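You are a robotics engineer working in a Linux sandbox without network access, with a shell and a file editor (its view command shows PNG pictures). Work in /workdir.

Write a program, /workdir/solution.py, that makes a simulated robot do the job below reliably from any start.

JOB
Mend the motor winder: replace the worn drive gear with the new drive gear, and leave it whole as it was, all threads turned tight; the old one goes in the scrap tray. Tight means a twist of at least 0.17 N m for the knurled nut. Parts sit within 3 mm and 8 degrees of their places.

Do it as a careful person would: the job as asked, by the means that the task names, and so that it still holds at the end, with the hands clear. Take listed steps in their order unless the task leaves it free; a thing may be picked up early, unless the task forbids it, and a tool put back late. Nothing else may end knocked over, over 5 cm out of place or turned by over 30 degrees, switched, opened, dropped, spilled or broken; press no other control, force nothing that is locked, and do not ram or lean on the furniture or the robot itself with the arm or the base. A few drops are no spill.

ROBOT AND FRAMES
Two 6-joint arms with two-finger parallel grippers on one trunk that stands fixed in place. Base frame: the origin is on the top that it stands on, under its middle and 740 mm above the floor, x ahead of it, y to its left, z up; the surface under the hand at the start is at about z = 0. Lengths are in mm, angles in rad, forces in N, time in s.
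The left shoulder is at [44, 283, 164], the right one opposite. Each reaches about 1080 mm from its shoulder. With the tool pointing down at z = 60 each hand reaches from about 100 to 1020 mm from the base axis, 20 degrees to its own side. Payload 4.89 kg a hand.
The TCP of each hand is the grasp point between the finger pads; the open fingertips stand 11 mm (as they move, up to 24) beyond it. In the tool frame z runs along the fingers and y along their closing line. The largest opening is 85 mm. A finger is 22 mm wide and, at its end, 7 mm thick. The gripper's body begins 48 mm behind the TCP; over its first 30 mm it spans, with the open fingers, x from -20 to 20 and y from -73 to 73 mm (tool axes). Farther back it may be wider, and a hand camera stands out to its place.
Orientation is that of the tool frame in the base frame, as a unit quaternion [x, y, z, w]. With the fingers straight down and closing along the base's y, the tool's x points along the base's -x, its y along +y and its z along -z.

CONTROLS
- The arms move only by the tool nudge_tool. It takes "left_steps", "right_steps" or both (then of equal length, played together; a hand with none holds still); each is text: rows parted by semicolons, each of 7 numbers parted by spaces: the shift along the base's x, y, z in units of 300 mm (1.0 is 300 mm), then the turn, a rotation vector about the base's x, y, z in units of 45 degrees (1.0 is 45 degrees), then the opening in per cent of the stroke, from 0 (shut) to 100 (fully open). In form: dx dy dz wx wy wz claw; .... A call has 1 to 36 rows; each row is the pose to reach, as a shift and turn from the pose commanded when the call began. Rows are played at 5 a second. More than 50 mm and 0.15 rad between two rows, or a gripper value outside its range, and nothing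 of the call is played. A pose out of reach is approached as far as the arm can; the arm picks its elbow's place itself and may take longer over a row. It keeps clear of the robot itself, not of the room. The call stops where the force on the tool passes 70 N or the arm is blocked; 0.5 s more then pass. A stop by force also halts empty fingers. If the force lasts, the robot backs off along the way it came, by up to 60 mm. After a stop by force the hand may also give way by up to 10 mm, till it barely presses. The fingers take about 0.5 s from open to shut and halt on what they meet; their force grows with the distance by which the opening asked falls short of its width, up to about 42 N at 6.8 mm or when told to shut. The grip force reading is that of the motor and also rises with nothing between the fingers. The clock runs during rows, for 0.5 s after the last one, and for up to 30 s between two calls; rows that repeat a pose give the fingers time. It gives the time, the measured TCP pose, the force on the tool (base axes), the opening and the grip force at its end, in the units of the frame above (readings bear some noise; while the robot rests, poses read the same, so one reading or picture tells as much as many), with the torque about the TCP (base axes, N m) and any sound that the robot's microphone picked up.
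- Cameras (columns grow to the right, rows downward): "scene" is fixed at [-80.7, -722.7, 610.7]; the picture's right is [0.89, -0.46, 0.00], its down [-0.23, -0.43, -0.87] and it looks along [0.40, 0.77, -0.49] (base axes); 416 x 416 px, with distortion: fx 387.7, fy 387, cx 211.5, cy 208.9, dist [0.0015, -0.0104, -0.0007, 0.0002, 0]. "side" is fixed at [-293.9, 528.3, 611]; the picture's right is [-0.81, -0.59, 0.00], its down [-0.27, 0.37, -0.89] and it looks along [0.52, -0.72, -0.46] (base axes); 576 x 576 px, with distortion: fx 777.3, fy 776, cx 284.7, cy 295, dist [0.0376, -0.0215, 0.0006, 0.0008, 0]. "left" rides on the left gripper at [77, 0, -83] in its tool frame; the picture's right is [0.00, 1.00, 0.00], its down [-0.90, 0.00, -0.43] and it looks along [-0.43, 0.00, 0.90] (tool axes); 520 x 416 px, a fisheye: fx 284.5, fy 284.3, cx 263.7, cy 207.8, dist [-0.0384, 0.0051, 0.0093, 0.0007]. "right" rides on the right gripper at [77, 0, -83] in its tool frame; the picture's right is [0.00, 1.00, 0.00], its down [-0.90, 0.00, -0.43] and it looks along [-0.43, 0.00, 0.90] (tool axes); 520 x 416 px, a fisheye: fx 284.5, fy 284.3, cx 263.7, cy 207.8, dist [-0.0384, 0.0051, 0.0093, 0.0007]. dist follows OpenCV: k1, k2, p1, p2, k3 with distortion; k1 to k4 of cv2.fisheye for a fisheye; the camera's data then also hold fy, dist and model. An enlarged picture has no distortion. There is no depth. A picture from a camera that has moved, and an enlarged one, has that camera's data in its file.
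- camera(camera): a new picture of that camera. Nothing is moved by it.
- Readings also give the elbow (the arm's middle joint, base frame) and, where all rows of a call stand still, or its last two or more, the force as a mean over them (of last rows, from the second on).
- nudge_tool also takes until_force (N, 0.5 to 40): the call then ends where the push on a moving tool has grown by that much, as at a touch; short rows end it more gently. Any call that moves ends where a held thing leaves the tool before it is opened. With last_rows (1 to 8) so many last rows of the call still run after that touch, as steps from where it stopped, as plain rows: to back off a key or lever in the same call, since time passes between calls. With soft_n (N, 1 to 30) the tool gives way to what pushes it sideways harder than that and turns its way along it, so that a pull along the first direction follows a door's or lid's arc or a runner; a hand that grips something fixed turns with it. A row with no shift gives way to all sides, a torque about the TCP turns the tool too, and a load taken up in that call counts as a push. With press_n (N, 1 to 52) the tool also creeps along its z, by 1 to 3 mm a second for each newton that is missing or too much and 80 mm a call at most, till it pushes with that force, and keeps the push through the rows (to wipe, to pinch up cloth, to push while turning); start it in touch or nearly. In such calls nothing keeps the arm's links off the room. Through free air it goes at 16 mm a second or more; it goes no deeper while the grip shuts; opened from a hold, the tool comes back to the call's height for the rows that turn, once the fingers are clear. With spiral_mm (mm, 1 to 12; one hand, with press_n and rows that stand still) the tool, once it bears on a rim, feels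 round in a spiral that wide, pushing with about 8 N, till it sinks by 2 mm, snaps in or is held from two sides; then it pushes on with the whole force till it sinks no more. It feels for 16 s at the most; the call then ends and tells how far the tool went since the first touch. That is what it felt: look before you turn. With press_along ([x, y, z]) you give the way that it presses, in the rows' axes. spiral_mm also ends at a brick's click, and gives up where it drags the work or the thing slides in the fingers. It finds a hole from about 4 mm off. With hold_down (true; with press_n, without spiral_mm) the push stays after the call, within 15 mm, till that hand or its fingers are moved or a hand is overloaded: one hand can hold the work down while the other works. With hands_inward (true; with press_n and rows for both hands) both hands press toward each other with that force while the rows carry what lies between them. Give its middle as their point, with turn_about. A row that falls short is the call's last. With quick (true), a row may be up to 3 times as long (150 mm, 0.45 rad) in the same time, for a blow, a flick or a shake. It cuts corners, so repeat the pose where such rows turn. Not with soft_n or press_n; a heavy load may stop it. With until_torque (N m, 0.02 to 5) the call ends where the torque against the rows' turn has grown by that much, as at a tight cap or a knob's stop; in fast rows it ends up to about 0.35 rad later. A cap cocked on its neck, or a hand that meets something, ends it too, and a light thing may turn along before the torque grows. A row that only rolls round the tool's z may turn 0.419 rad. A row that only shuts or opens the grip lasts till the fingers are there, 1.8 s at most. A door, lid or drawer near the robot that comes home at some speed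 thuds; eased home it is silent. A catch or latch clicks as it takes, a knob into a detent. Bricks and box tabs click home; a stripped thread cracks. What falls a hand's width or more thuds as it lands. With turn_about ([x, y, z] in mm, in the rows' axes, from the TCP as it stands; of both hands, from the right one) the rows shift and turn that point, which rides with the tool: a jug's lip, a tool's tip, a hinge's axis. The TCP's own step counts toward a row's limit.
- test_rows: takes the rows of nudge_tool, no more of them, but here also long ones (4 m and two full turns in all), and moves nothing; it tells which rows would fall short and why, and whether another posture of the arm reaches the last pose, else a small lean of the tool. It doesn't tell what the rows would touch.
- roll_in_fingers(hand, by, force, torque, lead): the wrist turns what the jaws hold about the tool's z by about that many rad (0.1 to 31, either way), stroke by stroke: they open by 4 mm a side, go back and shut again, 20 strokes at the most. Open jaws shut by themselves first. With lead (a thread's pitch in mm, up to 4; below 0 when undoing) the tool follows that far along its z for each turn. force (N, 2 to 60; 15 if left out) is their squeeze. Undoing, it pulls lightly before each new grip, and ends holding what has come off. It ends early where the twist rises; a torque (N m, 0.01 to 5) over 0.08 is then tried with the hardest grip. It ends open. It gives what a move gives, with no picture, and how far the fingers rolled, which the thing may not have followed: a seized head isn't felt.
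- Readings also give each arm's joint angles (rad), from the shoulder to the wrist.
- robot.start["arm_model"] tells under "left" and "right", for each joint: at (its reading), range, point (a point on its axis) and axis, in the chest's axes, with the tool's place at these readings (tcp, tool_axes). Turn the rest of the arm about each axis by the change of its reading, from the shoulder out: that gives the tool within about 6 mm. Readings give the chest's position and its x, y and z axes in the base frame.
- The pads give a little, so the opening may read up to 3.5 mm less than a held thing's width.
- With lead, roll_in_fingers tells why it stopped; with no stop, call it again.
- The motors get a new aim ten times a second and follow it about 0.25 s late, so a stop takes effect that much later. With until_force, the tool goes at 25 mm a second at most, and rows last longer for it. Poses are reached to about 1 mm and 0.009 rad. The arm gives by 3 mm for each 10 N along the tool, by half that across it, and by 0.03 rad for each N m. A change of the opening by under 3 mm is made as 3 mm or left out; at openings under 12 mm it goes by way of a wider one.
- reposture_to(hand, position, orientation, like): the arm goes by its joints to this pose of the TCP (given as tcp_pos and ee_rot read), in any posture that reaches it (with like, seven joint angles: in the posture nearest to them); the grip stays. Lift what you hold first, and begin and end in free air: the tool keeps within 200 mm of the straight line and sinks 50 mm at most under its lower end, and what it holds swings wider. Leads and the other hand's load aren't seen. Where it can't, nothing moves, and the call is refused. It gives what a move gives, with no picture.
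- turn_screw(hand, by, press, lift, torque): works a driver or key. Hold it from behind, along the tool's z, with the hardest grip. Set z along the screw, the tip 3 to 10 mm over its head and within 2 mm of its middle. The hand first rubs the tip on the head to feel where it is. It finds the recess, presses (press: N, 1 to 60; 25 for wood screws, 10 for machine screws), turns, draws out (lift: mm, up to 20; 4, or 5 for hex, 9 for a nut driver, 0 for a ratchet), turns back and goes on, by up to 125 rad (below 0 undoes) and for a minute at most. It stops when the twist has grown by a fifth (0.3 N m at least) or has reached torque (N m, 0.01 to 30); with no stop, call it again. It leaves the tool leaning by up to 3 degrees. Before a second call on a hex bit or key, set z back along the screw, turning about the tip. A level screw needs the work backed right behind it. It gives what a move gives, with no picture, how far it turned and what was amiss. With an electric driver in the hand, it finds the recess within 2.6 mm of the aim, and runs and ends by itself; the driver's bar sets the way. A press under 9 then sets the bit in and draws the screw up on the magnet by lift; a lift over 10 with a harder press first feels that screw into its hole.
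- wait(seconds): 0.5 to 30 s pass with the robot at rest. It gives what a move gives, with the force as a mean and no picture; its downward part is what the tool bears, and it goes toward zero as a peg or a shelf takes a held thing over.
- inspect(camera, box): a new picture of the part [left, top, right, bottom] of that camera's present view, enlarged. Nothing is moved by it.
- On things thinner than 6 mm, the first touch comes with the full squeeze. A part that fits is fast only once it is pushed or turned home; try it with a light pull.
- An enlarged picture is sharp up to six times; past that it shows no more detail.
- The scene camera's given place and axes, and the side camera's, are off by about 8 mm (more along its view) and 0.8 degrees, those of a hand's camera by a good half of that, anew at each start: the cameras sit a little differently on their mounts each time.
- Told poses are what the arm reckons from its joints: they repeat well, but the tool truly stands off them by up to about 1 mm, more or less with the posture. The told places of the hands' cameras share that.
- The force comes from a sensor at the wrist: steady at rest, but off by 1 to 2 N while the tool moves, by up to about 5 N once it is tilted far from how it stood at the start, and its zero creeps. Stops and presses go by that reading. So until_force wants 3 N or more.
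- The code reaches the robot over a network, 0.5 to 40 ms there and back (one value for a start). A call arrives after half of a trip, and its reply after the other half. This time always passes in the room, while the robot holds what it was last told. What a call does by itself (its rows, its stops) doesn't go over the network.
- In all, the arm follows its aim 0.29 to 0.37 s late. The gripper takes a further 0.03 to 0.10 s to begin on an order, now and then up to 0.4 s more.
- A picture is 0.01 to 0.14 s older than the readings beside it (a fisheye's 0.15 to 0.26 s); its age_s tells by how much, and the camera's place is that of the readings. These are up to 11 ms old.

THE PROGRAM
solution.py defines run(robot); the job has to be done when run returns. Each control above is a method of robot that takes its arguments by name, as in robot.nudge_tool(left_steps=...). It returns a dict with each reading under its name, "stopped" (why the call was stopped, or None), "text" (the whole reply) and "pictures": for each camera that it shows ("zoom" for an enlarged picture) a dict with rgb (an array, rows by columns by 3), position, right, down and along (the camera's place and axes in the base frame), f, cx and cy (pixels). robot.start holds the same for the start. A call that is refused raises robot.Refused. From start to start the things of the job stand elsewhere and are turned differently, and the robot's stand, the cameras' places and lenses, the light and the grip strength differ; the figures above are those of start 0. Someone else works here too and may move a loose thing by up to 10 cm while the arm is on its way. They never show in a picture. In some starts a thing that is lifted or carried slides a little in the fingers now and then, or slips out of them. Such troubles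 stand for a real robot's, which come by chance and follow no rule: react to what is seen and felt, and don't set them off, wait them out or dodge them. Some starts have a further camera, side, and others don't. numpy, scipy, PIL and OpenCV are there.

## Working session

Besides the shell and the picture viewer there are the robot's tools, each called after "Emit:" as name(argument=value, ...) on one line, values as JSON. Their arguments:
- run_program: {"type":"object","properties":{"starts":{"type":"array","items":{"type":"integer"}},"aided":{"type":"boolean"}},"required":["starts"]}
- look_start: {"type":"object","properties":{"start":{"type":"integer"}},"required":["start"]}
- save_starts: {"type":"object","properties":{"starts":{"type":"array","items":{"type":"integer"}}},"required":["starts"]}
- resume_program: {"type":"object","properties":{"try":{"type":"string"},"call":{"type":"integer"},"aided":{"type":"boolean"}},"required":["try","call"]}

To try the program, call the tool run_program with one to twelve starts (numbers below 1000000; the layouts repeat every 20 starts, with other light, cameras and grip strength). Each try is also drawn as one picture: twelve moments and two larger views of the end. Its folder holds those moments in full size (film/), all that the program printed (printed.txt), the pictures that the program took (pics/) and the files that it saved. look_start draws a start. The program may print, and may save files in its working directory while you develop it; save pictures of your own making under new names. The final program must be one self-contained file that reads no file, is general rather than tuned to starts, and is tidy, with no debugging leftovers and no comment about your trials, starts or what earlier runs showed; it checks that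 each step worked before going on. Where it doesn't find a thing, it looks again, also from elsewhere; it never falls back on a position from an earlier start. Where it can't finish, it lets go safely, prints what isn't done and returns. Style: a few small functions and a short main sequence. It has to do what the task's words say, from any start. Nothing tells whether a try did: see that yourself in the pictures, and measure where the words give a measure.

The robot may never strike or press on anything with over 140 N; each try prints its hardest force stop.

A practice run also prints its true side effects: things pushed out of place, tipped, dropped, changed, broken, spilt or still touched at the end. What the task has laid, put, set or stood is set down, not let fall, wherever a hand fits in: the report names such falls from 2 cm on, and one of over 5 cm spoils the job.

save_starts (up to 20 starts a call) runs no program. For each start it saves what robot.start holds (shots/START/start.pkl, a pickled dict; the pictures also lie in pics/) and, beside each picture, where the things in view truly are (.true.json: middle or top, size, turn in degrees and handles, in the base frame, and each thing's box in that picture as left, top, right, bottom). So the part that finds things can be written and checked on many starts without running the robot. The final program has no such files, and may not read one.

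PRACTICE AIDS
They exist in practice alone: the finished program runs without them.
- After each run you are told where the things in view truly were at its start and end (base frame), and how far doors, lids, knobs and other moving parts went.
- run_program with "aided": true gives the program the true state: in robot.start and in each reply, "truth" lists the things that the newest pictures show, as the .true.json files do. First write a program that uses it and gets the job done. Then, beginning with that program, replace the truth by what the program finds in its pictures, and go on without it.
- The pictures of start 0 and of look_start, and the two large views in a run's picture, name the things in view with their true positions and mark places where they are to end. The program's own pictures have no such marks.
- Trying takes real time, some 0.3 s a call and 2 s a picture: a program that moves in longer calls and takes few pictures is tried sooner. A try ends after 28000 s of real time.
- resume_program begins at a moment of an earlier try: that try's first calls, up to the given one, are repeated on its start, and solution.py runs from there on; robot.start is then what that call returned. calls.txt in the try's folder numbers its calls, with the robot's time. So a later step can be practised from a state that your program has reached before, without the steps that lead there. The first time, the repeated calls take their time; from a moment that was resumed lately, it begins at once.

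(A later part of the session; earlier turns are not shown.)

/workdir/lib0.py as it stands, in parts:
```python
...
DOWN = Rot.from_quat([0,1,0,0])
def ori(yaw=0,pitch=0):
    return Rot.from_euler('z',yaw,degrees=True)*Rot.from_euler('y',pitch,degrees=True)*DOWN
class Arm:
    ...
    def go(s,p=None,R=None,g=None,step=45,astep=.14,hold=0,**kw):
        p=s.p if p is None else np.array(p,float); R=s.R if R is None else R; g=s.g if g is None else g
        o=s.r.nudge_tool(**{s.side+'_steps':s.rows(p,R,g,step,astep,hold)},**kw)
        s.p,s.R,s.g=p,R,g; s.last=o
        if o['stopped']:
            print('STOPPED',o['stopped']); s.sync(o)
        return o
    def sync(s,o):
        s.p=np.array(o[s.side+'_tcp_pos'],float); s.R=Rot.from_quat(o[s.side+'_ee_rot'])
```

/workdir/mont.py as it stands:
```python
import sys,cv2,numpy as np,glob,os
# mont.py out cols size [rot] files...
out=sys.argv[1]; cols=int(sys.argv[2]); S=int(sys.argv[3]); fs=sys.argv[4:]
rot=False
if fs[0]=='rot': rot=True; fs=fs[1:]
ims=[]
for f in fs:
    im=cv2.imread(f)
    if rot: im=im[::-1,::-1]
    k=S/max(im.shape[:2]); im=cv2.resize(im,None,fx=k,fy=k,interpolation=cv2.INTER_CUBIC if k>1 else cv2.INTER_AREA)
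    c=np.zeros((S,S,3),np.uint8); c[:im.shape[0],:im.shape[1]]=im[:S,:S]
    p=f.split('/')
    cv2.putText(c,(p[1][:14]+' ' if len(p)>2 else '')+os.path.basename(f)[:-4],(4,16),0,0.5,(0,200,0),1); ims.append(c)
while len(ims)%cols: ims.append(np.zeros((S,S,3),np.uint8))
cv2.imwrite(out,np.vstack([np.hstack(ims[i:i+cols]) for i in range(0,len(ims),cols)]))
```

View /workdir/m1.png

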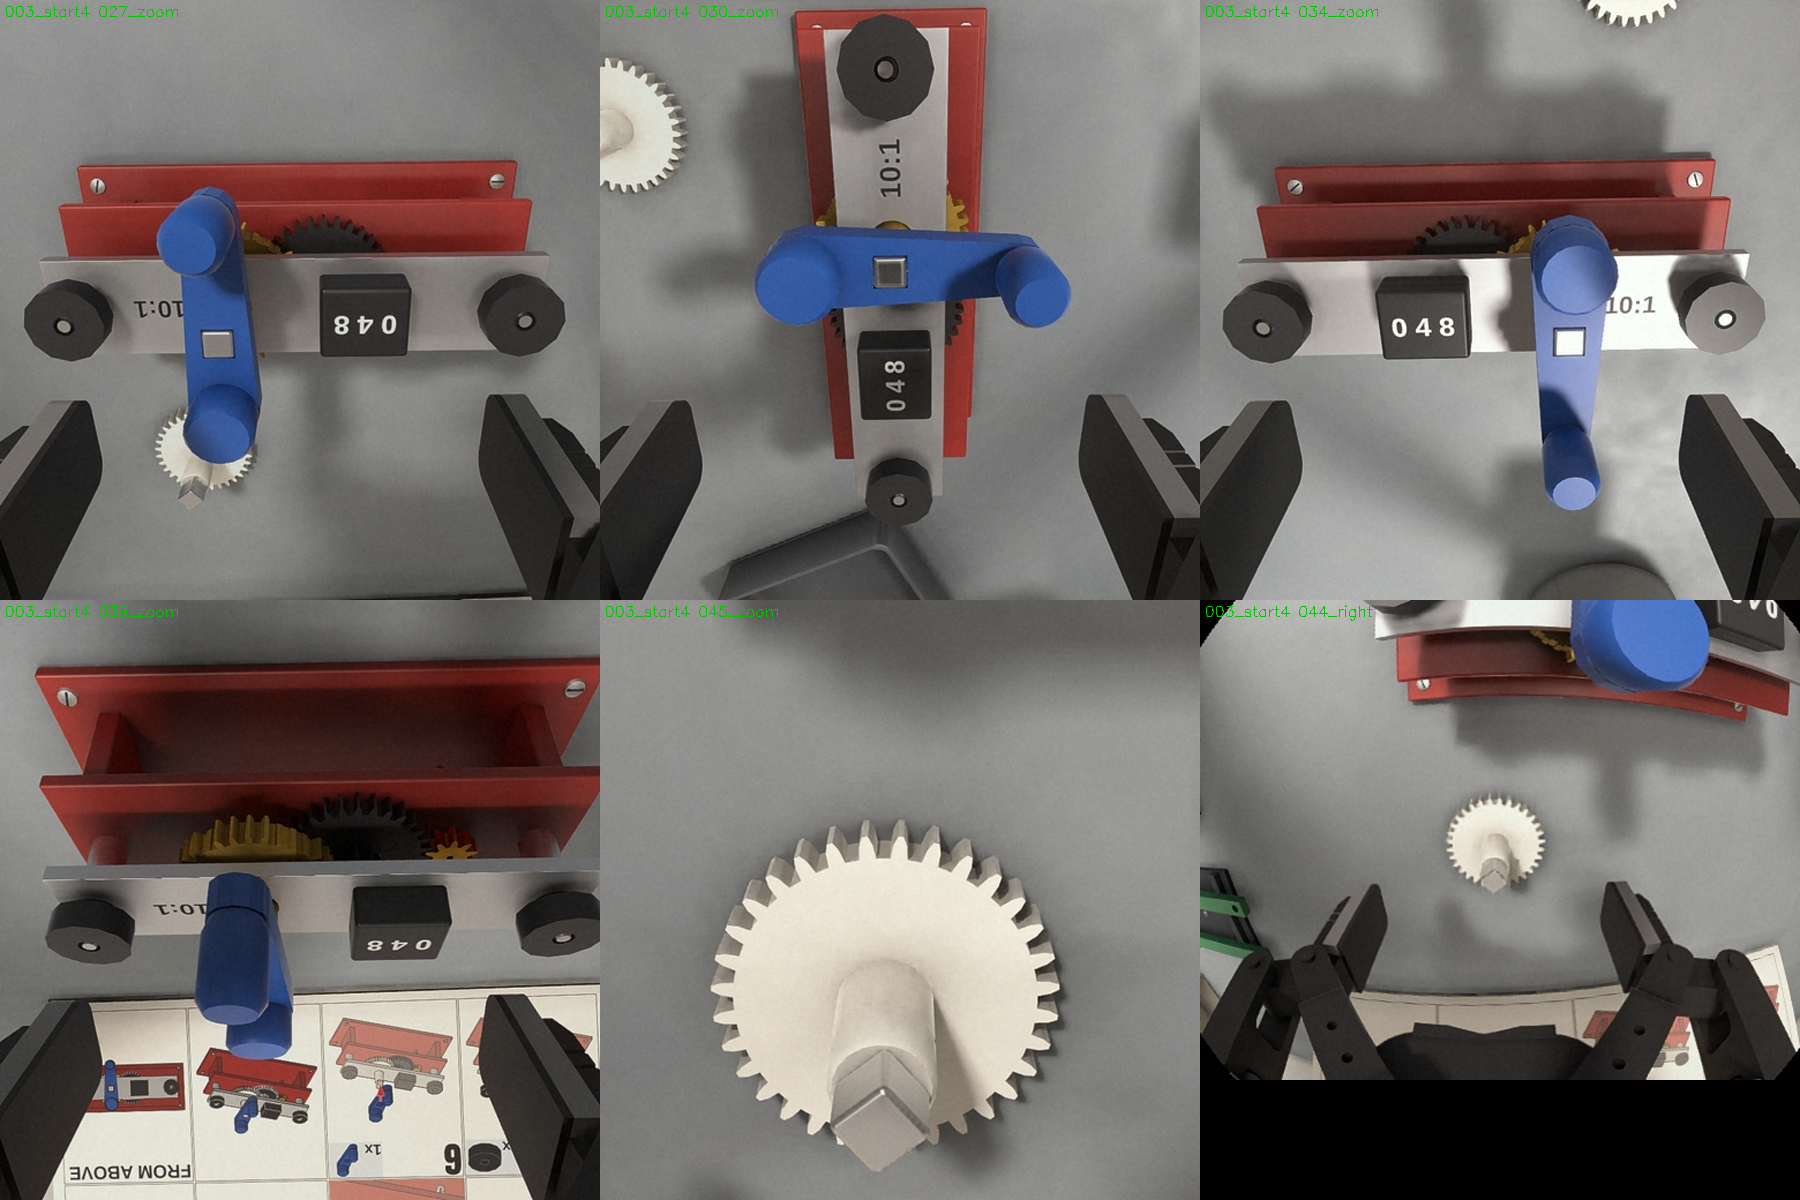

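```bash
cd /workdir; cat >> lib0.py <<'E'
def show(tag,o,side='right'):
    R=Rot.from_quat(o[side+'_ee_rot']); e=(R*DOWN.inv()).as_euler('xyz',degrees=True)
    print(tag,'t',o['time'],'p',o[side+'_tcp_pos'],'e',np.round(e,2),'F',o[side+'_force'],'T',o[side+'_torque'],'op',o[side+'_opening'],'ff',o[side+'_finger_force'],'stop',o['stopped'])
    extra=[l for l in o['text'].split('\n') if not l.startswith(('left','right_','chest','time','head','right joints'))]
    if extra: print('    ',extra)
def truth(robot,cam='right',names=('gear','nut','crank','cover','tray')):
    o=robot.camera(camera=cam)
    for t in o.get('truth',[]):
        if any(n in t['name'] for n in names): print('   T',t['name'],t.get('centre',t.get('top')),t.get('yaw'),t.get('tilt'),t.get('foot_top_z'))
    return o
E
cat > ex1.py <<'E'
def run(robot):
    a=Arm(robot,'right')
    a.go([400,60,400],ori(0,0))
    show('a',a.go([252,38,160],ori(0,0),g=50))
    show('w',robot.wait(seconds=0.5))
    show('w',robot.wait(seconds=2))
    show('b',a.go([252,38,109]))
    show('w',robot.wait(seconds=0.5))
    truth(robot); robot.inspect(camera='right',box=[160,160,360,360])
    show('close',a.go(g=0,hold=3))
    truth(robot); robot.inspect(camera='right',box=[160,160,360,360])
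    for z in (110,111,113,116,120,126,140):
        show('up',a.go([252,38,z],hold=2))
    truth(robot); robot.inspect(camera='right',box=[160,160,360,360])
    a.go([252,38,160])
    a.go([350,130,160])
    a.go([350,130,40])
    show('down',a.go([350,130,10],until_force=5))
    show('w',robot.wait(seconds=0.5))
    show('open',a.go(g=50,hold=3))
    a.go(a.p+[0,0,130])
    truth(robot)
    a.go([252,-12,160],g=55)
    show('nut',a.go([252,-12,97],hold=1))
    truth(robot); robot.inspect(camera='right',box=[160,160,360,360])
    o=robot.roll_in_fingers(hand='right',by=-6.3,lead=-1.0,force=30); show('roll',o); print(o.keys())
    truth(robot); robot.inspect(camera='right',box=[160,160,360,360])
    o=robot.roll_in_fingers(hand='right',by=-31,lead=-1.0,force=30); show('roll',o)
    truth(robot); robot.inspect(camera='right',box=[160,160,360,360])
E
cat lib0.py ex1.py > solution.py
```

```text
(no output)
```

Emit:
run_program(starts=[4], aided=true)

```text
start 4: the program ran to its end; ended at 134 s after 38 calls; force stops 0; side effects: none; picture: runs/004_start4/film.png
truly, at the start (base frame, mm): double gear middle [252.0, 70.0, 56.0], turned -90.0 degrees; new drive gear middle [362.0, 8.0, 22.0], turned 39.0 degrees; winder cover middle [252.0, 60.0, 76.0], turned -90.0 degrees; winder crank middle [247.0, 38.0, 104.0], turned 180.0 degrees; knurled nut middle [252.0, 132.0, 77.0], turned -90.0 degrees; knurled nut middle [252.0, -12.0, 77.0], turned -90.0 degrees; worn drive gear middle [252.0, 38.0, 77.0], turned -90.0 degrees; scrap tray top [290.0, 279.0, 4.0], turned -155.0 degrees; winder leaflet middle [581.0, 66.0, 133.0], turned -87.0 degrees; clamp bar middle [457.0, -265.0, 16.0], turned 0.0 degrees; scrap tray middle [290.0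, 279.0, 15.0], turned -155.0 degrees; winding hook middle [252.0, 102.0, 38.0], turned to 0.0 degrees (shut 0.0, open 360.0); clamp bar middle [407.0, -265.0, 16.0], turned 0.0 degrees
truly, at the end (base frame, mm): double gear middle [252.0, 70.0, 56.0], turned -90.0 degrees; new drive gear middle [362.0, 8.0, 22.0], turned 39.0 degrees; winder cover middle [252.0, 60.0, 76.0], turned -90.0 degrees; winder crank middle [345.0, 129.0, 16.0], turned -179.0 degrees; knurled nut middle [252.0, 132.0, 77.0], turned -90.0 degrees; knurled nut middle [252.0, -12.0, 81.0], turned 111.0 degrees; worn drive gear middle [252.0, 38.0, 77.0], turned -90.0 degrees; scrap tray top [290.0, 279.0, 4.0], turned -155.0 degrees; wing rib middle [292.0, -228.0, 18.0], turned -90.0 degrees; root rib middle [292.0, -255.0, 18.0], turned -90.0 degrees; wing rib middle [292.0, -282.0, 18.0], turned -90.0 degrees; scrap tray middle [290.0, 279.0, 15.0], turned -155.0 degrees; clamp bar middle [407.0, -265.0, 16.0], turned 0.0 degrees; root rib middle [292.0, -309.0, 18.0], turned -90.0 degrees; winder leaflet middle [581.0, 66.0, 133.0], turned -87.0 degrees; clamp bar middle [457.0, -265.0, 16.0], turned 0.0 degrees
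truly, parts that move: winding hook turns from 0 (shut) to 360 (open) degrees: 0 at the start, 0 to 0 on the way, 0 at the end
 31.7 p [251.7, -12.0, 96.8] e [-0.11  0.11 -0.  ] F [-0.1, -0.5, 0.3] T [0.08, -0.01, 0.02] op 46.8 ff 0.0 stop None
   T double gear [252.0, 70.0, 56.0] -90.0 0 [47.0, 64.0]
   T new drive gear [362.0, 8.0, 22.0] 39.0 0 [0.0, 43.0]
   T winder cover [252.0, 60.0, 76.0] -90.0 0 [66.0, 85.0]
   T winder crank [345.0, 129.0, 16.0] -179.0 0 [0.0, 32.0]
   T knurled nut [252.0, 132.0, 77.0] -90.0 0 [71.0, 84.0]
   T knurled nut [252.0, -12.0, 77.0] -90.0 0 [71.0, 84.0]
   T worn drive gear [252.0, 38.0, 77.0] -90.0 0 [55.0, 98.0]
   T scrap tray [290.0, 279.0, 4.0] -155.0 None None
   T scrap tray [290.0, 279.0, 15.0] -155.0 0 [0.0, 30.0]
roll t 57.5 p [252.0, -12.2, 97.4] e [ 1.2000e-01  3.4000e-01 -1.7908e+02] F [0.1, -0.5, 0.2] T [0.06, 0.02, 0.0] op 37.5 ff 0.1 stop None
     ['fingers rolled: -6.301', 'strokes: 3']
dict_keys(['stopped', 'text', 'time', 'left_tcp_pos', 'left_ee_rot', 'left_force', 'left_mean force', 'left_torque', 'left_opening', 'left_finger_force', 'left_joint angles', 'left_elbow', 'right_tcp_pos', 'right_ee_rot', 'right_force', 'right_mean force', 'right_torque', 'right_opening', 'right_finger_force', 'right_joint angles', 'right_elbow', 'chest position', 'chest axes', 'fingers rolled', 'strokes', 'truth', 'pictures'])
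   T double gear [252.0, 70.0, 56.0] -90.0 0 [47.0, 64.0]
   T new drive gear [362.0, 8.0, 22.0] 39.0 0 [0.0, 43.0]
   T winder cover [252.0, 60.0, 76.0] -90.0 0 [66.0, 85.0]
   T winder crank [345.0, 129.0, 16.0] -179.0 0 [0.0, 32.0]
   T knurled nut [252.0, 132.0, 77.0] -90.0 0 [71.0, 84.0]
   T knurled nut [252.0, -12.0, 78.0] -89.0 0 [72.0, 85.0]
   T worn drive gear [252.0, 38.0, 77.0] -90.0 0 [55.0, 98.0]
   T scrap tray [290.0, 279.0, 4.0] -155.0 None None
   T scrap tray [290.0, 279.0, 15.0] -155.0 0 [0.0, 30.0]
roll t 133.7 p [252.4, -12.3, 99.8] e [ 4.0000e-02  2.3000e-01 -1.5891e+02] F [0.4, -0.4, 0.4] T [0.05, 0.06, 0.0] op 37.5 ff 0.0 stop None
     ['fingers rolled: -16.057', 'strokes: 6']
   T double gear [252.0, 70.0, 56.0] -90.0 0 [47.0, 64.0]
   T new drive gear [362.0, 8.0, 22.0] 39.0 0 [0.0, 43.0]
   T winder cover [252.0, 60.0, 76.0] -90.0 0 [66.0, 85.0]
   T winder crank [345.0, 129.0, 16.0] -179.0 0 [0.0, 32.0]
   T knurled nut [252.0, 132.0, 77.0] -90.0 0 [71.0, 84.0]
   T knurled nut [252.0, -12.0, 81.0] 111.0 0 [75.0, 88.0]
   T worn drive gear [252.0, 38.0, 77.0] -90.0 0 [55.0, 98.0]
   T scrap tray [290.0, 279.0, 4.0] -155.0 None None
   T scrap tray [290.0, 279.0, 15.0] -155.0 0 [0.0, 30.0]
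```

```bash
cd /workdir; grep -v '^   T' runs/004_start4/printed.txt; P=runs/004_start4/pics; python3 mont.py m1.png 3 520 $P/*zoom.png
```

```text
a t 3.9 p [251.7, 37.7, 159.8] e [ 0.   -0.23 -0.11] F [0.1, -0.2, 0.6] T [0.03, 0.04, 0.0] op 42.3 ff 0.1 stop None
w t 4.9 p [252.0, 37.7, 160.1] e [ 0.   -0.11 -0.11] F [0.5, 0.0, 0.5] T [0.01, 0.08, 0.01] op 42.3 ff 0.0 stop None
w t 7.4 p [252.0, 37.7, 160.1] e [ 0.   -0.11 -0.11] F [0.4, -0.1, 0.7] T [0.03, 0.07, 0.0] op 42.3 ff 0.1 stop None
b t 8.5 p [252.0, 37.9, 108.4] e [ 0.   -0.11 -0.11] F [0.3, -0.3, 0.9] T [0.03, 0.05, 0.01] op 42.3 ff 0.0 stop None
w t 9.5 p [252.0, 37.9, 108.9] e [ 0.   -0.11 -0.11] F [0.3, -0.2, 1.2] T [0.03, 0.05, 0.01] op 42.3 ff 0.1 stop None
close t 11.2 p [251.8, 38.1, 109.0] e [ 0.   -0.11 -0.11] F [0.1, -0.6, 0.9] T [0.07, 0.02, 0.01] op 20.4 ff 40.8 stop None
up t 12.6 p [252.0, 38.1, 110.1] e [ 0.   -0.11 -0.11] F [-0.1, -0.3, 0.1] T [0.04, 0.0, 0.0] op 20.4 ff 40.7 stop None
up t 13.8 p [251.9, 38.0, 110.8] e [ 0.   -0.11 -0.11] F [-0.1, -0.1, 1.0] T [0.01, -0.01, -0.01] op 20.4 ff 41.3 stop None
up t 15.1 p [252.1, 38.1, 112.8] e [ 0.   -0.11 -0.11] F [-0.2, -0.3, -0.2] T [0.05, -0.03, 0.0] op 20.4 ff 40.6 stop None
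up t 16.3 p [252.2, 38.0, 115.6] e [ 0.   -0.11 -0.11] F [0.1, -0.6, -0.6] T [0.07, 0.01, -0.02] op 20.4 ff 40.8 stop None
up t 17.5 p [252.0, 38.0, 119.5] e [ 0.   -0.11 -0.11] F [0.0, -0.5, -0.2] T [0.07, 0.01, -0.02] op 20.4 ff 41.0 stop None
up t 18.8 p [251.9, 37.8, 125.7] e [ 0.   -0.11 -0.11] F [-0.3, -0.1, -0.3] T [0.02, -0.04, -0.02] op 20.4 ff 41.2 stop None
up t 20.0 p [252.0, 38.1, 139.9] e [ 0.   -0.11 -0.11] F [-0.3, -0.3, -0.4] T [0.05, -0.03, -0.01] op 20.4 ff 40.7 stop None
STOPPED stopped in row 1 (right hand): the force on the tool changed by as much as was asked; the commanded pose now lies on the row's line, as far along as the tool got
down t 25.0 p [350.1, 130.2, 24.1] e [ 0.   -0.11 -0.11] F [-0.1, -0.7, 2.0] T [0.12, -0.01, 0.02] op 20.4 ff 40.4 stop stopped in row 1 (right hand): the force on the tool changed by as much as was asked; the commanded pose now lies on the row's line, as far along as the tool got
     ["stopped in row 1 (right hand): the force on the tool changed by as much as was asked; the commanded pose now lies on the row's line, as far along as the tool got"]
w t 26.1 p [350.1, 130.1, 24.1] e [ 0.   -0.11 -0.11] F [0.2, -0.2, 1.0] T [0.06, 0.01, 0.01] op 20.4 ff 41.0 stop None
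open t 27.7 p [350.1, 130.1, 24.1] e [ 0.   -0.11 -0.11] F [-0.1, -0.2, 0.9] T [0.03, -0.01, 0.03] op 42.8 ff 0.0 stop None
nut t 31.7 p [251.7, -12.0, 96.8] e [-0.11  0.11 -0.  ] F [-0.1, -0.5, 0.3] T [0.08, -0.01, 0.02] op 46.8 ff 0.0 stop None
roll t 57.5 p [252.0, -12.2, 97.4] e [ 1.2000e-01  3.4000e-01 -1.7908e+02] F [0.1, -0.5, 0.2] T [0.06, 0.02, 0.0] op 37.5 ff 0.1 stop None
     ['fingers rolled: -6.301', 'strokes: 3']
dict_keys(['stopped', 'text', 'time', 'left_tcp_pos', 'left_ee_rot', 'left_force', 'left_mean force', 'left_torque', 'left_opening', 'left_finger_force', 'left_joint angles', 'left_elbow', 'right_tcp_pos', 'right_ee_rot', 'right_force', 'right_mean force', 'right_torque', 'right_opening', 'right_finger_force', 'right_joint angles', 'right_elbow', 'chest position', 'chest axes', 'fingers rolled', 'strokes', 'truth', 'pictures'])
roll t 133.7 p [252.4, -12.3, 99.8] e [ 4.0000e-02  2.3000e-01 -1.5891e+02] F [0.4, -0.4, 0.4] T [0.05, 0.06, 0.0] op 37.5 ff 0.0 stop None
     ['fingers rolled: -16.057', 'strokes: 6']
```

View /workdir/m1.png

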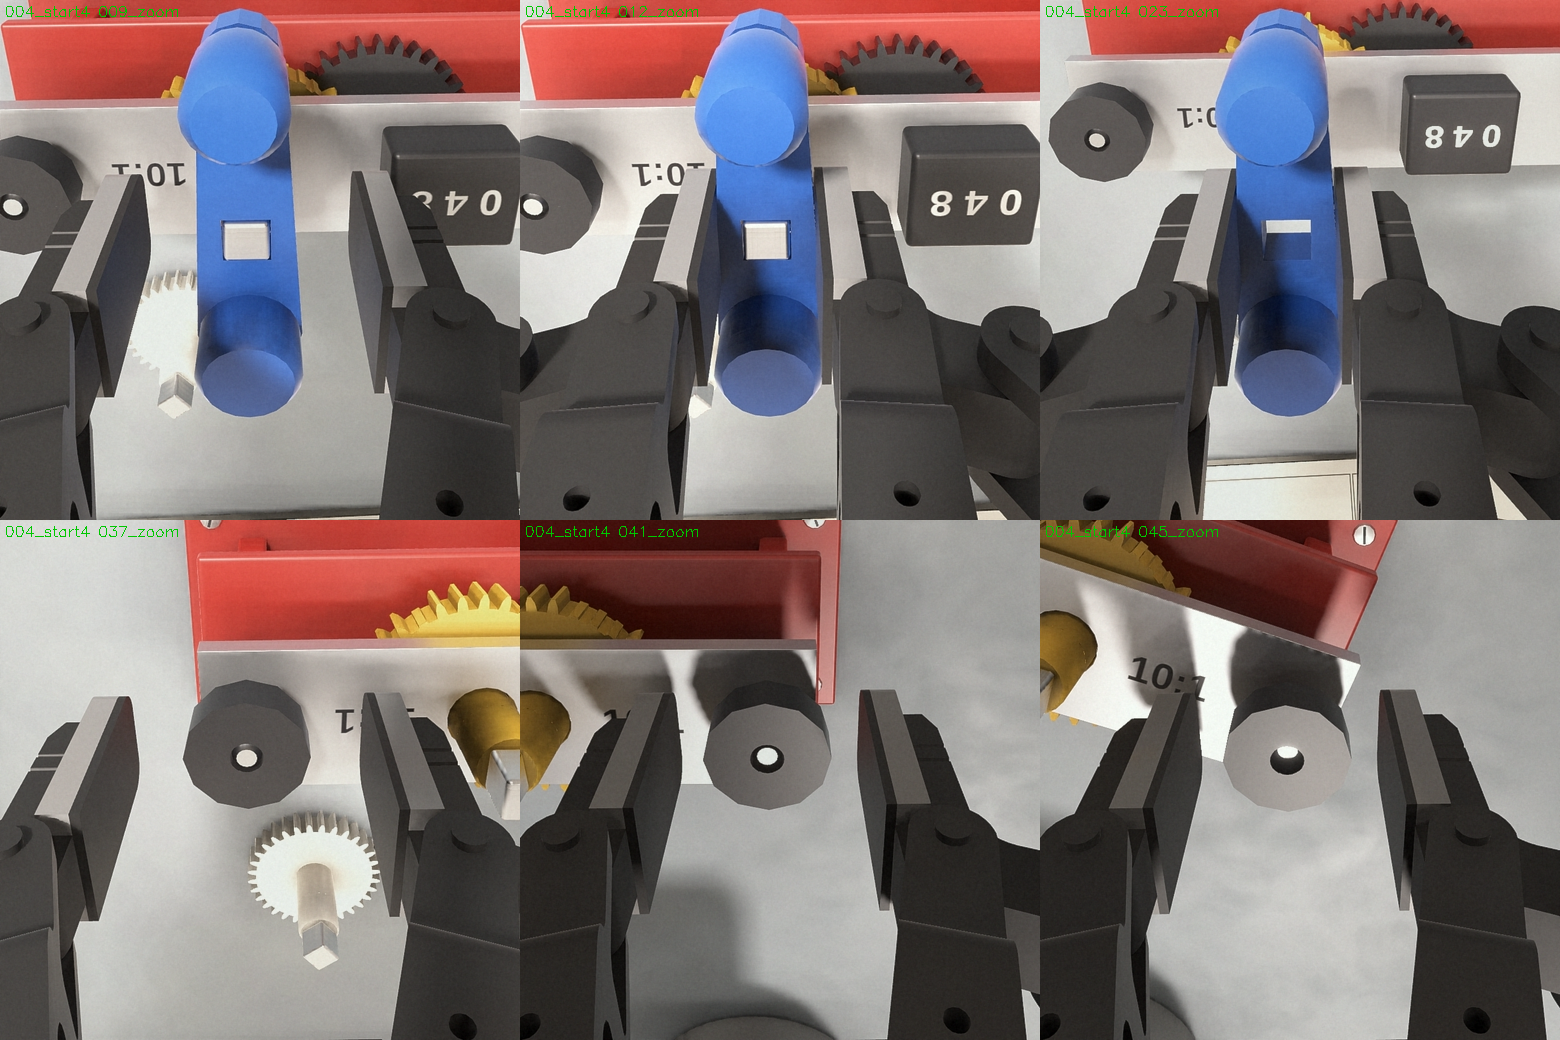

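```bash
cd /workdir; cat > ex1.py <<'E'
def zoom(robot,box=[160,160,360,360]): return robot.inspect(camera='right',box=box)
def undo(robot,a):
    for i in range(6):
        o=robot.roll_in_fingers(hand='right',by=-31,lead=-1.0,force=30); show('roll',o); a.sync(o)
        truth(robot,names=('nut',))
        if o['right_finger_force']>5: break
    a.g=0
    zoom(robot)
def put(robot,a,x,y,z0,R=None,zt=160,g=50):
    a.go([a.p[0],a.p[1],zt]); a.go([x,y,zt],R); a.go([x,y,z0+12])
    show('down',a.go([x,y,z0-10],until_force=4))
    a.go(g=g,hold=3); a.go([x,y,zt])
def run(robot):
    a=Arm(robot,'right')
    undo(robot,a)
    put(robot,a,140,0,26,ori(180,0))
    a.go([252,132,160],ori(0,0),g=50); a.go([252,132,97])
    undo(robot,a)
    put(robot,a,140,110,26,ori(180,0))
    truth(robot)
    a.go([252,60,160],ori(90,0),g=65)
    truth(robot); zoom(robot,[130,70,390,330])
E
cat lib0.py ex1.py > solution.py
```

```text
(no output)
```

Emit:
resume_program(try="004_start4", call=38, aided=true)

```text
start 4: the program ran to its end; ended at 232 s after 24 calls; force stops 0; side effects: none; picture: runs/005_start4/film.png
truly, at the start (base frame, mm): double gear middle [252.0, 70.0, 56.0], turned -90.0 degrees; new drive gear middle [362.0, 8.0, 22.0], turned 39.0 degrees; winder cover middle [252.0, 60.0, 76.0], turned -90.0 degrees; winder crank middle [247.0, 38.0, 104.0], turned 180.0 degrees; knurled nut middle [252.0, 132.0, 77.0], turned -90.0 degrees; knurled nut middle [252.0, -12.0, 77.0], turned -90.0 degrees; worn drive gear middle [252.0, 38.0, 77.0], turned -90.0 degrees; scrap tray top [290.0, 279.0, 4.0], turned -155.0 degrees; winder leaflet middle [581.0, 66.0, 133.0], turned -87.0 degrees; clamp bar middle [457.0, -265.0, 16.0], turned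 0.0 degrees; scrap tray middle [290.0, 279.0, 15.0], turned -155.0 degrees; winding hook middle [252.0, 102.0, 38.0], turned to 0.0 degrees (shut 0.0, open 360.0); clamp bar middle [407.0, -265.0, 16.0], turned 0.0 degrees
truly, at the end (base frame, mm): double gear middle [252.0, 70.0, 56.0], turned -90.0 degrees; new drive gear middle [362.0, 8.0, 22.0], turned 39.0 degrees; winder cover middle [252.0, 60.0, 76.0], turned -90.0 degrees; winder crank middle [345.0, 129.0, 16.0], turned -179.0 degrees; knurled nut middle [252.0, 132.0, 77.0], turned -90.0 degrees; knurled nut middle [139.0, 0.0, 7.0], turned -88.0 degrees; worn drive gear middle [252.0, 38.0, 77.0], turned -90.0 degrees; scrap tray top [290.0, 279.0, 4.0], turned -155.0 degrees; scrap tray middle [290.0, 279.0, 15.0], turned -155.0 degrees; wing rib middle [292.0, -228.0, 18.0], turned -90.0 degrees; winder leaflet middle [581.0, 66.0, 133.0], turned -87.0 degrees; root rib middle [292.0, -255.0, 18.0], turned -90.0 degrees; wing rib middle [292.0, -282.0, 18.0], turned -90.0 degrees; clamp bar middle [407.0, -265.0, 16.0], turned 0.0 degrees; root rib middle [292.0, -309.0, 18.0], turned -90.0 degrees; clamp bar middle [457.0, -265.0, 16.0], turned 0.0 degrees
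truly, parts that move: winding hook turns from 0 (shut) to 360 (open) degrees: 0 at the start, 0 to 0 on the way, 0 at the end
139.4, -0.6, 25.8] e [-2.3000e-01 -1.1000e-01 -1.7966e+02] F [-0.3, 0.4, 1.2] T [-0.04, -0.03, 0.01] op 24.9 ff 41.0 stop stopped in row 1 (right hand): the force on the tool changed by as much as was asked; the commanded pose now lies on the row's line, as far along as the tool got
     ["stopped in row 1 (right hand): the force on the tool changed by as much as was asked; the commanded pose now lies on the row's line, as far along as the tool got"]
roll t 220.0 p [173.5, 41.3, 96.8] e [   0.31    0.35 -124.82] F [0.0, 0.0, 0.3] T [0.01, 0.0, 0.02] op 0.0 ff 31.0 stop the jaws are shut, and hold nothing
     ['fingers rolled: 0.0', 'strokes: 0', 'stopped: the jaws are shut, and hold nothing']
   T knurled nut [252.0, 132.0, 77.0] -90.0 0 [71.0, 84.0]
   T knurled nut [139.0, 0.0, 7.0] -88.0 0 [0.0, 13.0]
STOPPED stopped in row 1 (right hand): the force on the tool changed by as much as was asked; the commanded pose now lies on the row's line, as far along as the tool got
down t 226.0 p [140.5, 109.5, 24.0] e [-1.2000e-01 -2.3000e-01 -1.7977e+02] F [0.4, -0.5, 2.0] T [0.07, 0.05, 0.03] op 0.0 ff 31.2 stop stopped in row 1 (right hand): the force on the tool changed by as much as was asked; the commanded pose now lies on the row's line, as far along as the tool got
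     ["stopped in row 1 (right hand): the force on the tool changed by as much as was asked; the commanded pose now lies on the row's line, as far along as the tool got"]
   T double gear [252.0, 70.0, 56.0] -90.0 0 [47.0, 64.0]
   T new drive gear [362.0, 8.0, 22.0] 39.0 0 [0.0, 43.0]
   T winder cover [252.0, 60.0, 76.0] -90.0 0 [66.0, 85.0]
   T winder crank [345.0, 129.0, 16.0] -179.0 0 [0.0, 32.0]
   T knurled nut [252.0, 132.0, 77.0] -90.0 0 [71.0, 84.0]
   T knurled nut [139.0, 0.0, 7.0] -88.0 0 [0.0, 13.0]
   T worn drive gear [252.0, 38.0, 77.0] -90.0 0 [55.0, 98.0]
   T scrap tray [290.0, 279.0, 4.0] -155.0 None None
   T scrap tray [290.0, 279.0, 15.0] -155.0 0 [0.0, 30.0]
   T double gear [252.0, 70.0, 56.0] -90.0 0 [47.0, 64.0]
   T new drive gear [362.0, 8.0, 22.0] 39.0 0 [0.0, 43.0]
   T winder cover [252.0, 60.0, 76.0] -90.0 0 [66.0, 85.0]
   T winder crank [345.0, 129.0, 16.0] -179.0 0 [0.0, 32.0]
   T knurled nut [252.0, 132.0, 77.0] -90.0 0 [71.0, 84.0]
   T knurled nut [139.0, 0.0, 7.0] -88.0 0 [0.0, 13.0]
   T worn drive gear [252.0, 38.0, 77.0] -90.0 0 [55.0, 98.0]
   T scrap tray [290.0, 279.0, 4.0] -155.0 None None
   T scrap tray [290.0, 279.0, 15.0] -155.0 0 [0.0, 30.0]
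```

```bash
cd /workdir; cat runs/005_start4/printed.txt | cut -c1-260 | head -30; cat runs/005_start4/calls.txt | tail -26
```

```text
roll t 206.3 p [252.9, -11.3, 107.9] e [ 1.4000e-01 -4.9000e-01 -1.5902e+02] F [-0.1, -0.4, 0.0] T [0.04, -0.02, 0.0] op 24.9 ff 40.3 stop it has come off its thread and is still held
     ['fingers rolled: -15.708', 'strokes: 6', 'stopped: it has come off its thread and is still held']
   T knurled nut [252.0, 132.0, 77.0] -90.0 0 [71.0, 84.0]
   T knurled nut [252.0, -11.0, 89.0] -67.0 0 [82.0, 95.0]
STOPPED stopped in row 1 (right hand): the force on the tool changed by as much as was asked; the commanded pose now lies on the row's line, as far along as the tool got
down t 211.4 p [139.4, -0.6, 25.8] e [-2.3000e-01 -1.1000e-01 -1.7966e+02] F [-0.3, 0.4, 1.2] T [-0.04, -0.03, 0.01] op 24.9 ff 41.0 stop stopped in row 1 (right hand): the force on the tool changed by as much as was asked; the commanded pose now lies on the r
     ["stopped in row 1 (right hand): the force on the tool changed by as much as was asked; the commanded pose now lies on the row's line, as far along as the tool got"]
roll t 220.0 p [173.5, 41.3, 96.8] e [   0.31    0.35 -124.82] F [0.0, 0.0, 0.3] T [0.01, 0.0, 0.02] op 0.0 ff 31.0 stop the jaws are shut, and hold nothing
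     ['fingers rolled: 0.0', 'strokes: 0', 'stopped: the jaws are shut, and hold nothing']
   T knurled nut [252.0, 132.0, 77.0] -90.0 0 [71.0, 84.0]
   T knurled nut [139.0, 0.0, 7.0] -88.0 0 [0.0, 13.0]
STOPPED stopped in row 1 (right hand): the force on the tool changed by as much as was asked; the commanded pose now lies on the row's line, as far along as the tool got
down t 226.0 p [140.5, 109.5, 24.0] e [-1.2000e-01 -2.3000e-01 -1.7977e+02] F [0.4, -0.5, 2.0] T [0.07, 0.05, 0.03] op 0.0 ff 31.2 stop stopped in row 1 (right hand): the force on the tool changed by as much as was asked; the commanded pose now lies on the row
     ["stopped in row 1 (right hand): the force on the tool changed by as much as was asked; the commanded pose now lies on the row's line, as far along as the tool got"]
   T double gear [252.0, 70.0, 56.0] -90.0 0 [47.0, 64.0]
   T new drive gear [362.0, 8.0, 22.0] 39.0 0 [0.0, 43.0]
   T winder cover [252.0, 60.0, 76.0] -90.0 0 [66.0, 85.0]
   T winder crank [345.0, 129.0, 16.0] -179.0 0 [0.0, 32.0]
   T knurled nut [252.0, 132.0, 77.0] -90.0 0 [71.0, 84.0]
   T knurled nut [139.0, 0.0, 7.0] -88.0 0 [0.0, 13.0]
   T worn drive gear [252.0, 38.0, 77.0] -90.0 0 [55.0, 98.0]
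   T scrap tray [290.0, 279.0, 4.0] -155.0 None None
   T scrap tray [290.0, 279.0, 15.0] -155.0 0 [0.0, 30.0]
   T double gear [252.0, 70.0, 56.0] -90.0 0 [47.0, 64.0]
   T new drive gear [362.0, 8.0, 22.0] 39.0 0 [0.0, 43.0]
   T winder cover [252.0, 60.0, 76.0] -90.0 0 [66.0, 85.0]
   T winder crank [345.0, 129.0, 16.0] -179.0 0 [0.0, 32.0]
   T knurled nut [252.0, 132.0, 77.0] -90.0 0 [71.0, 84.0]
   T knurled nut [139.0, 0.0, 7.0] -88.0 0 [0.0, 13.0]
   T worn drive gear [252.0, 38.0, 77.0] -90.0 0 [55.0, 98.0]
37 133.8 s camera
38 133.8 s inspect
39 206.3 s roll_in_fingers
40 206.3 s camera
41 206.4 s inspect
42 207.4 s nudge_tool
43 208.7 s nudge_tool
44 209.9 s nudge_tool
45 211.4 s nudge_tool
46 213.0 s nudge_tool
47 214.3 s nudge_tool
48 216.5 s nudge_tool
49 217.6 s nudge_tool
50 220.0 s roll_in_fingers
51 220.0 s camera
52 220.1 s inspect
53 221.1 s nudge_tool
54 223.2 s nudge_tool
55 224.4 s nudge_tool
56 226.0 s nudge_tool
57 227.7 s nudge_tool
58 229.1 s nudge_tool
59 229.2 s camera
60 232.2 s nudge_tool
61 232.2 s camera
62 232.3 s inspect
```

```bash
cd /workdir; cat > lib0.py <<'E'
import numpy as np, cv2, pickle, time
from scipy.spatial.transform import Rotation as Rot
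DOWN = Rot.from_quat([0,1,0,0])
def ori(yaw=0,pitch=0):
    return Rot.from_euler('z',yaw,degrees=True)*Rot.from_euler('y',pitch,degrees=True)*DOWN
def fmt(rows): return ';'.join(' '.join('%.5f'%v for v in r) for r in rows)
class Arm:
    def __init__(s,robot,side):
        s.r=robot; s.side=side; s.sync(robot.start); s.g=100*min(1,robot.start[side+'_opening']/85)
        if robot.start[side+'_finger_force']>10: s.g=0
    def sync(s,o):
        s.o=o
        s.p=np.array(o[s.side+'_tcp_pos'],float); s.R=Rot.from_quat(o[s.side+'_ee_rot'])
        y=(s.R*DOWN.inv()).as_euler('xyz',degrees=True)[2]; j=o[s.side+'_joint angles']
        est=np.degrees(j[0]-j[6])*(1 if s.side=='right' else -1)
        s.yaw=y+360*round((est-y)/360); s.pitch=0
    def rows(s,p,yaw,pitch,g,step=45,astep=8,hold=0,n=None):
        d=np.array(p,float)-s.p
        n=n or max(1,int(np.ceil(max(np.linalg.norm(d)/step,np.hypot(yaw-s.yaw,pitch-s.pitch)/astep))))
        out=[]
        for f in [(i+1)/n for i in range(n)]+[1]*hold:
            w=(ori(s.yaw+f*(yaw-s.yaw),s.pitch+f*(pitch-s.pitch))*s.R.inv()).as_rotvec()
            out.append([*(d*f/300),*(w/(np.pi/4)),g])
        return out
    def go(s,p=None,yaw=None,g=None,pitch=0,step=45,astep=8,hold=0,**kw):
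        p=s.p if p is None else np.array(p,float); yaw=s.yaw if yaw is None else yaw; g=s.g if g is None else g
        o=s.r.nudge_tool(**{s.side+'_steps':fmt(s.rows(p,yaw,pitch,g,step,astep,hold))},**kw)
        s.p,s.R,s.yaw,s.pitch,s.g=p,ori(yaw,pitch),yaw,pitch,g; s.o=o
        err=np.linalg.norm(o[s.side+'_tcp_pos']-p); ae=np.degrees((Rot.from_quat(o[s.side+'_ee_rot'])*s.R.inv()).magnitude())
        if o['stopped']:
            if 'until_force' not in kw and 'until_torque' not in kw: print('STOPPED',o['stopped'])
            s.sync(o)
        elif err>4 or ae>4:
            print('SHORT',p,yaw,err,ae,o['text']); s.sync(o)
        return o
def show(tag,o,side='right'):
    R=Rot.from_quat(o[side+'_ee_rot']); e=(R*DOWN.inv()).as_euler('xyz',degrees=True)
    print(tag,'t',o['time'],'p',o[side+'_tcp_pos'],'e',np.round(e,2).tolist(),'F',o[side+'_force'],'T',o[side+'_torque'],'op',o[side+'_opening'],'ff',o[side+'_finger_force'],'stop',(o['stopped'] or '')[:70])
    extra=[l for l in o['text'].split('\n') if not l.startswith(('left','right_','chest','time','head','right joints','stopped'))]
    if extra: print('    ',extra)
def truth(o,names=('gear','nut','crank','cover','tray'),pr=True):
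    T={}
    for t in o.get('truth',[]):
        if 'centre' in t: T.setdefault(t['name'],[]).append(t)
        if pr and any(n in t['name'] for n in names) and 'centre' in t: print('   T',t['name'],t.get('centre'),t.get('yaw'),t.get('tilt'),t.get('foot_top_z'))
    return T
LOG=[]
def snap(robot,tag,box=None,cam='right'):
    o=robot.camera(camera=cam) if box is None else robot.inspect(camera=cam,box=box)
    p=dict(list(o['pictures'].values())[0]); p['tag']=tag; p['truth']=o.get('truth'); LOG.append(p); return o
def dump(): pickle.dump(LOG,open('log.pkl','wb'))
E
cat > ex1.py <<'E'
def run(robot):
    a=Arm(robot,'right'); l=Arm(robot,'left')
    r1=a.rows([290,10,400],0,0,100,n=9); r2=l.rows([450,420,420],0,0,100,n=9)
    o=robot.nudge_tool(right_steps=fmt(r1+r1[-1:]),left_steps=fmt(r2+r2[-1:])); show('both',o); show('both',o,'left'); a.p=np.array([290,10,400.]); a.R=ori(0); a.yaw=0
    o=snap(robot,'over'); T=truth(o,pr=False); print(o.keys())
    snap(robot,'overL',[40,0,290,250]); snap(robot,'overR',[240,0,490,250])
    c=np.array(T['winder cover'][0]['centre'])
    for n,z in (('new drive gear',36),('scrap tray',42)):
        q=np.array(T[n][0]['centre']); q[2]=z
        for yaw in (-90,0,90,180):
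            rows=a.rows([q[0],q[1],160],yaw,0,40,n=4); rows+=a.rows(q,yaw,0,40,n=1)
            t=robot.test_rows(right_steps=fmt(rows)); print(n,q,yaw,t['text'].replace('\n',' | ')[:300])
    a.go([c[0],c[1],175],0,hold=1)
    for yaw in (0,90,180):
        if yaw: show('turn',a.go(yaw=yaw,astep=23,hold=1))
        snap(robot,'cal%d'%yaw,[125,60,395,330])
    dump()
E
cat lib0.py ex1.py > solution.py
```

```text
(no output)
```

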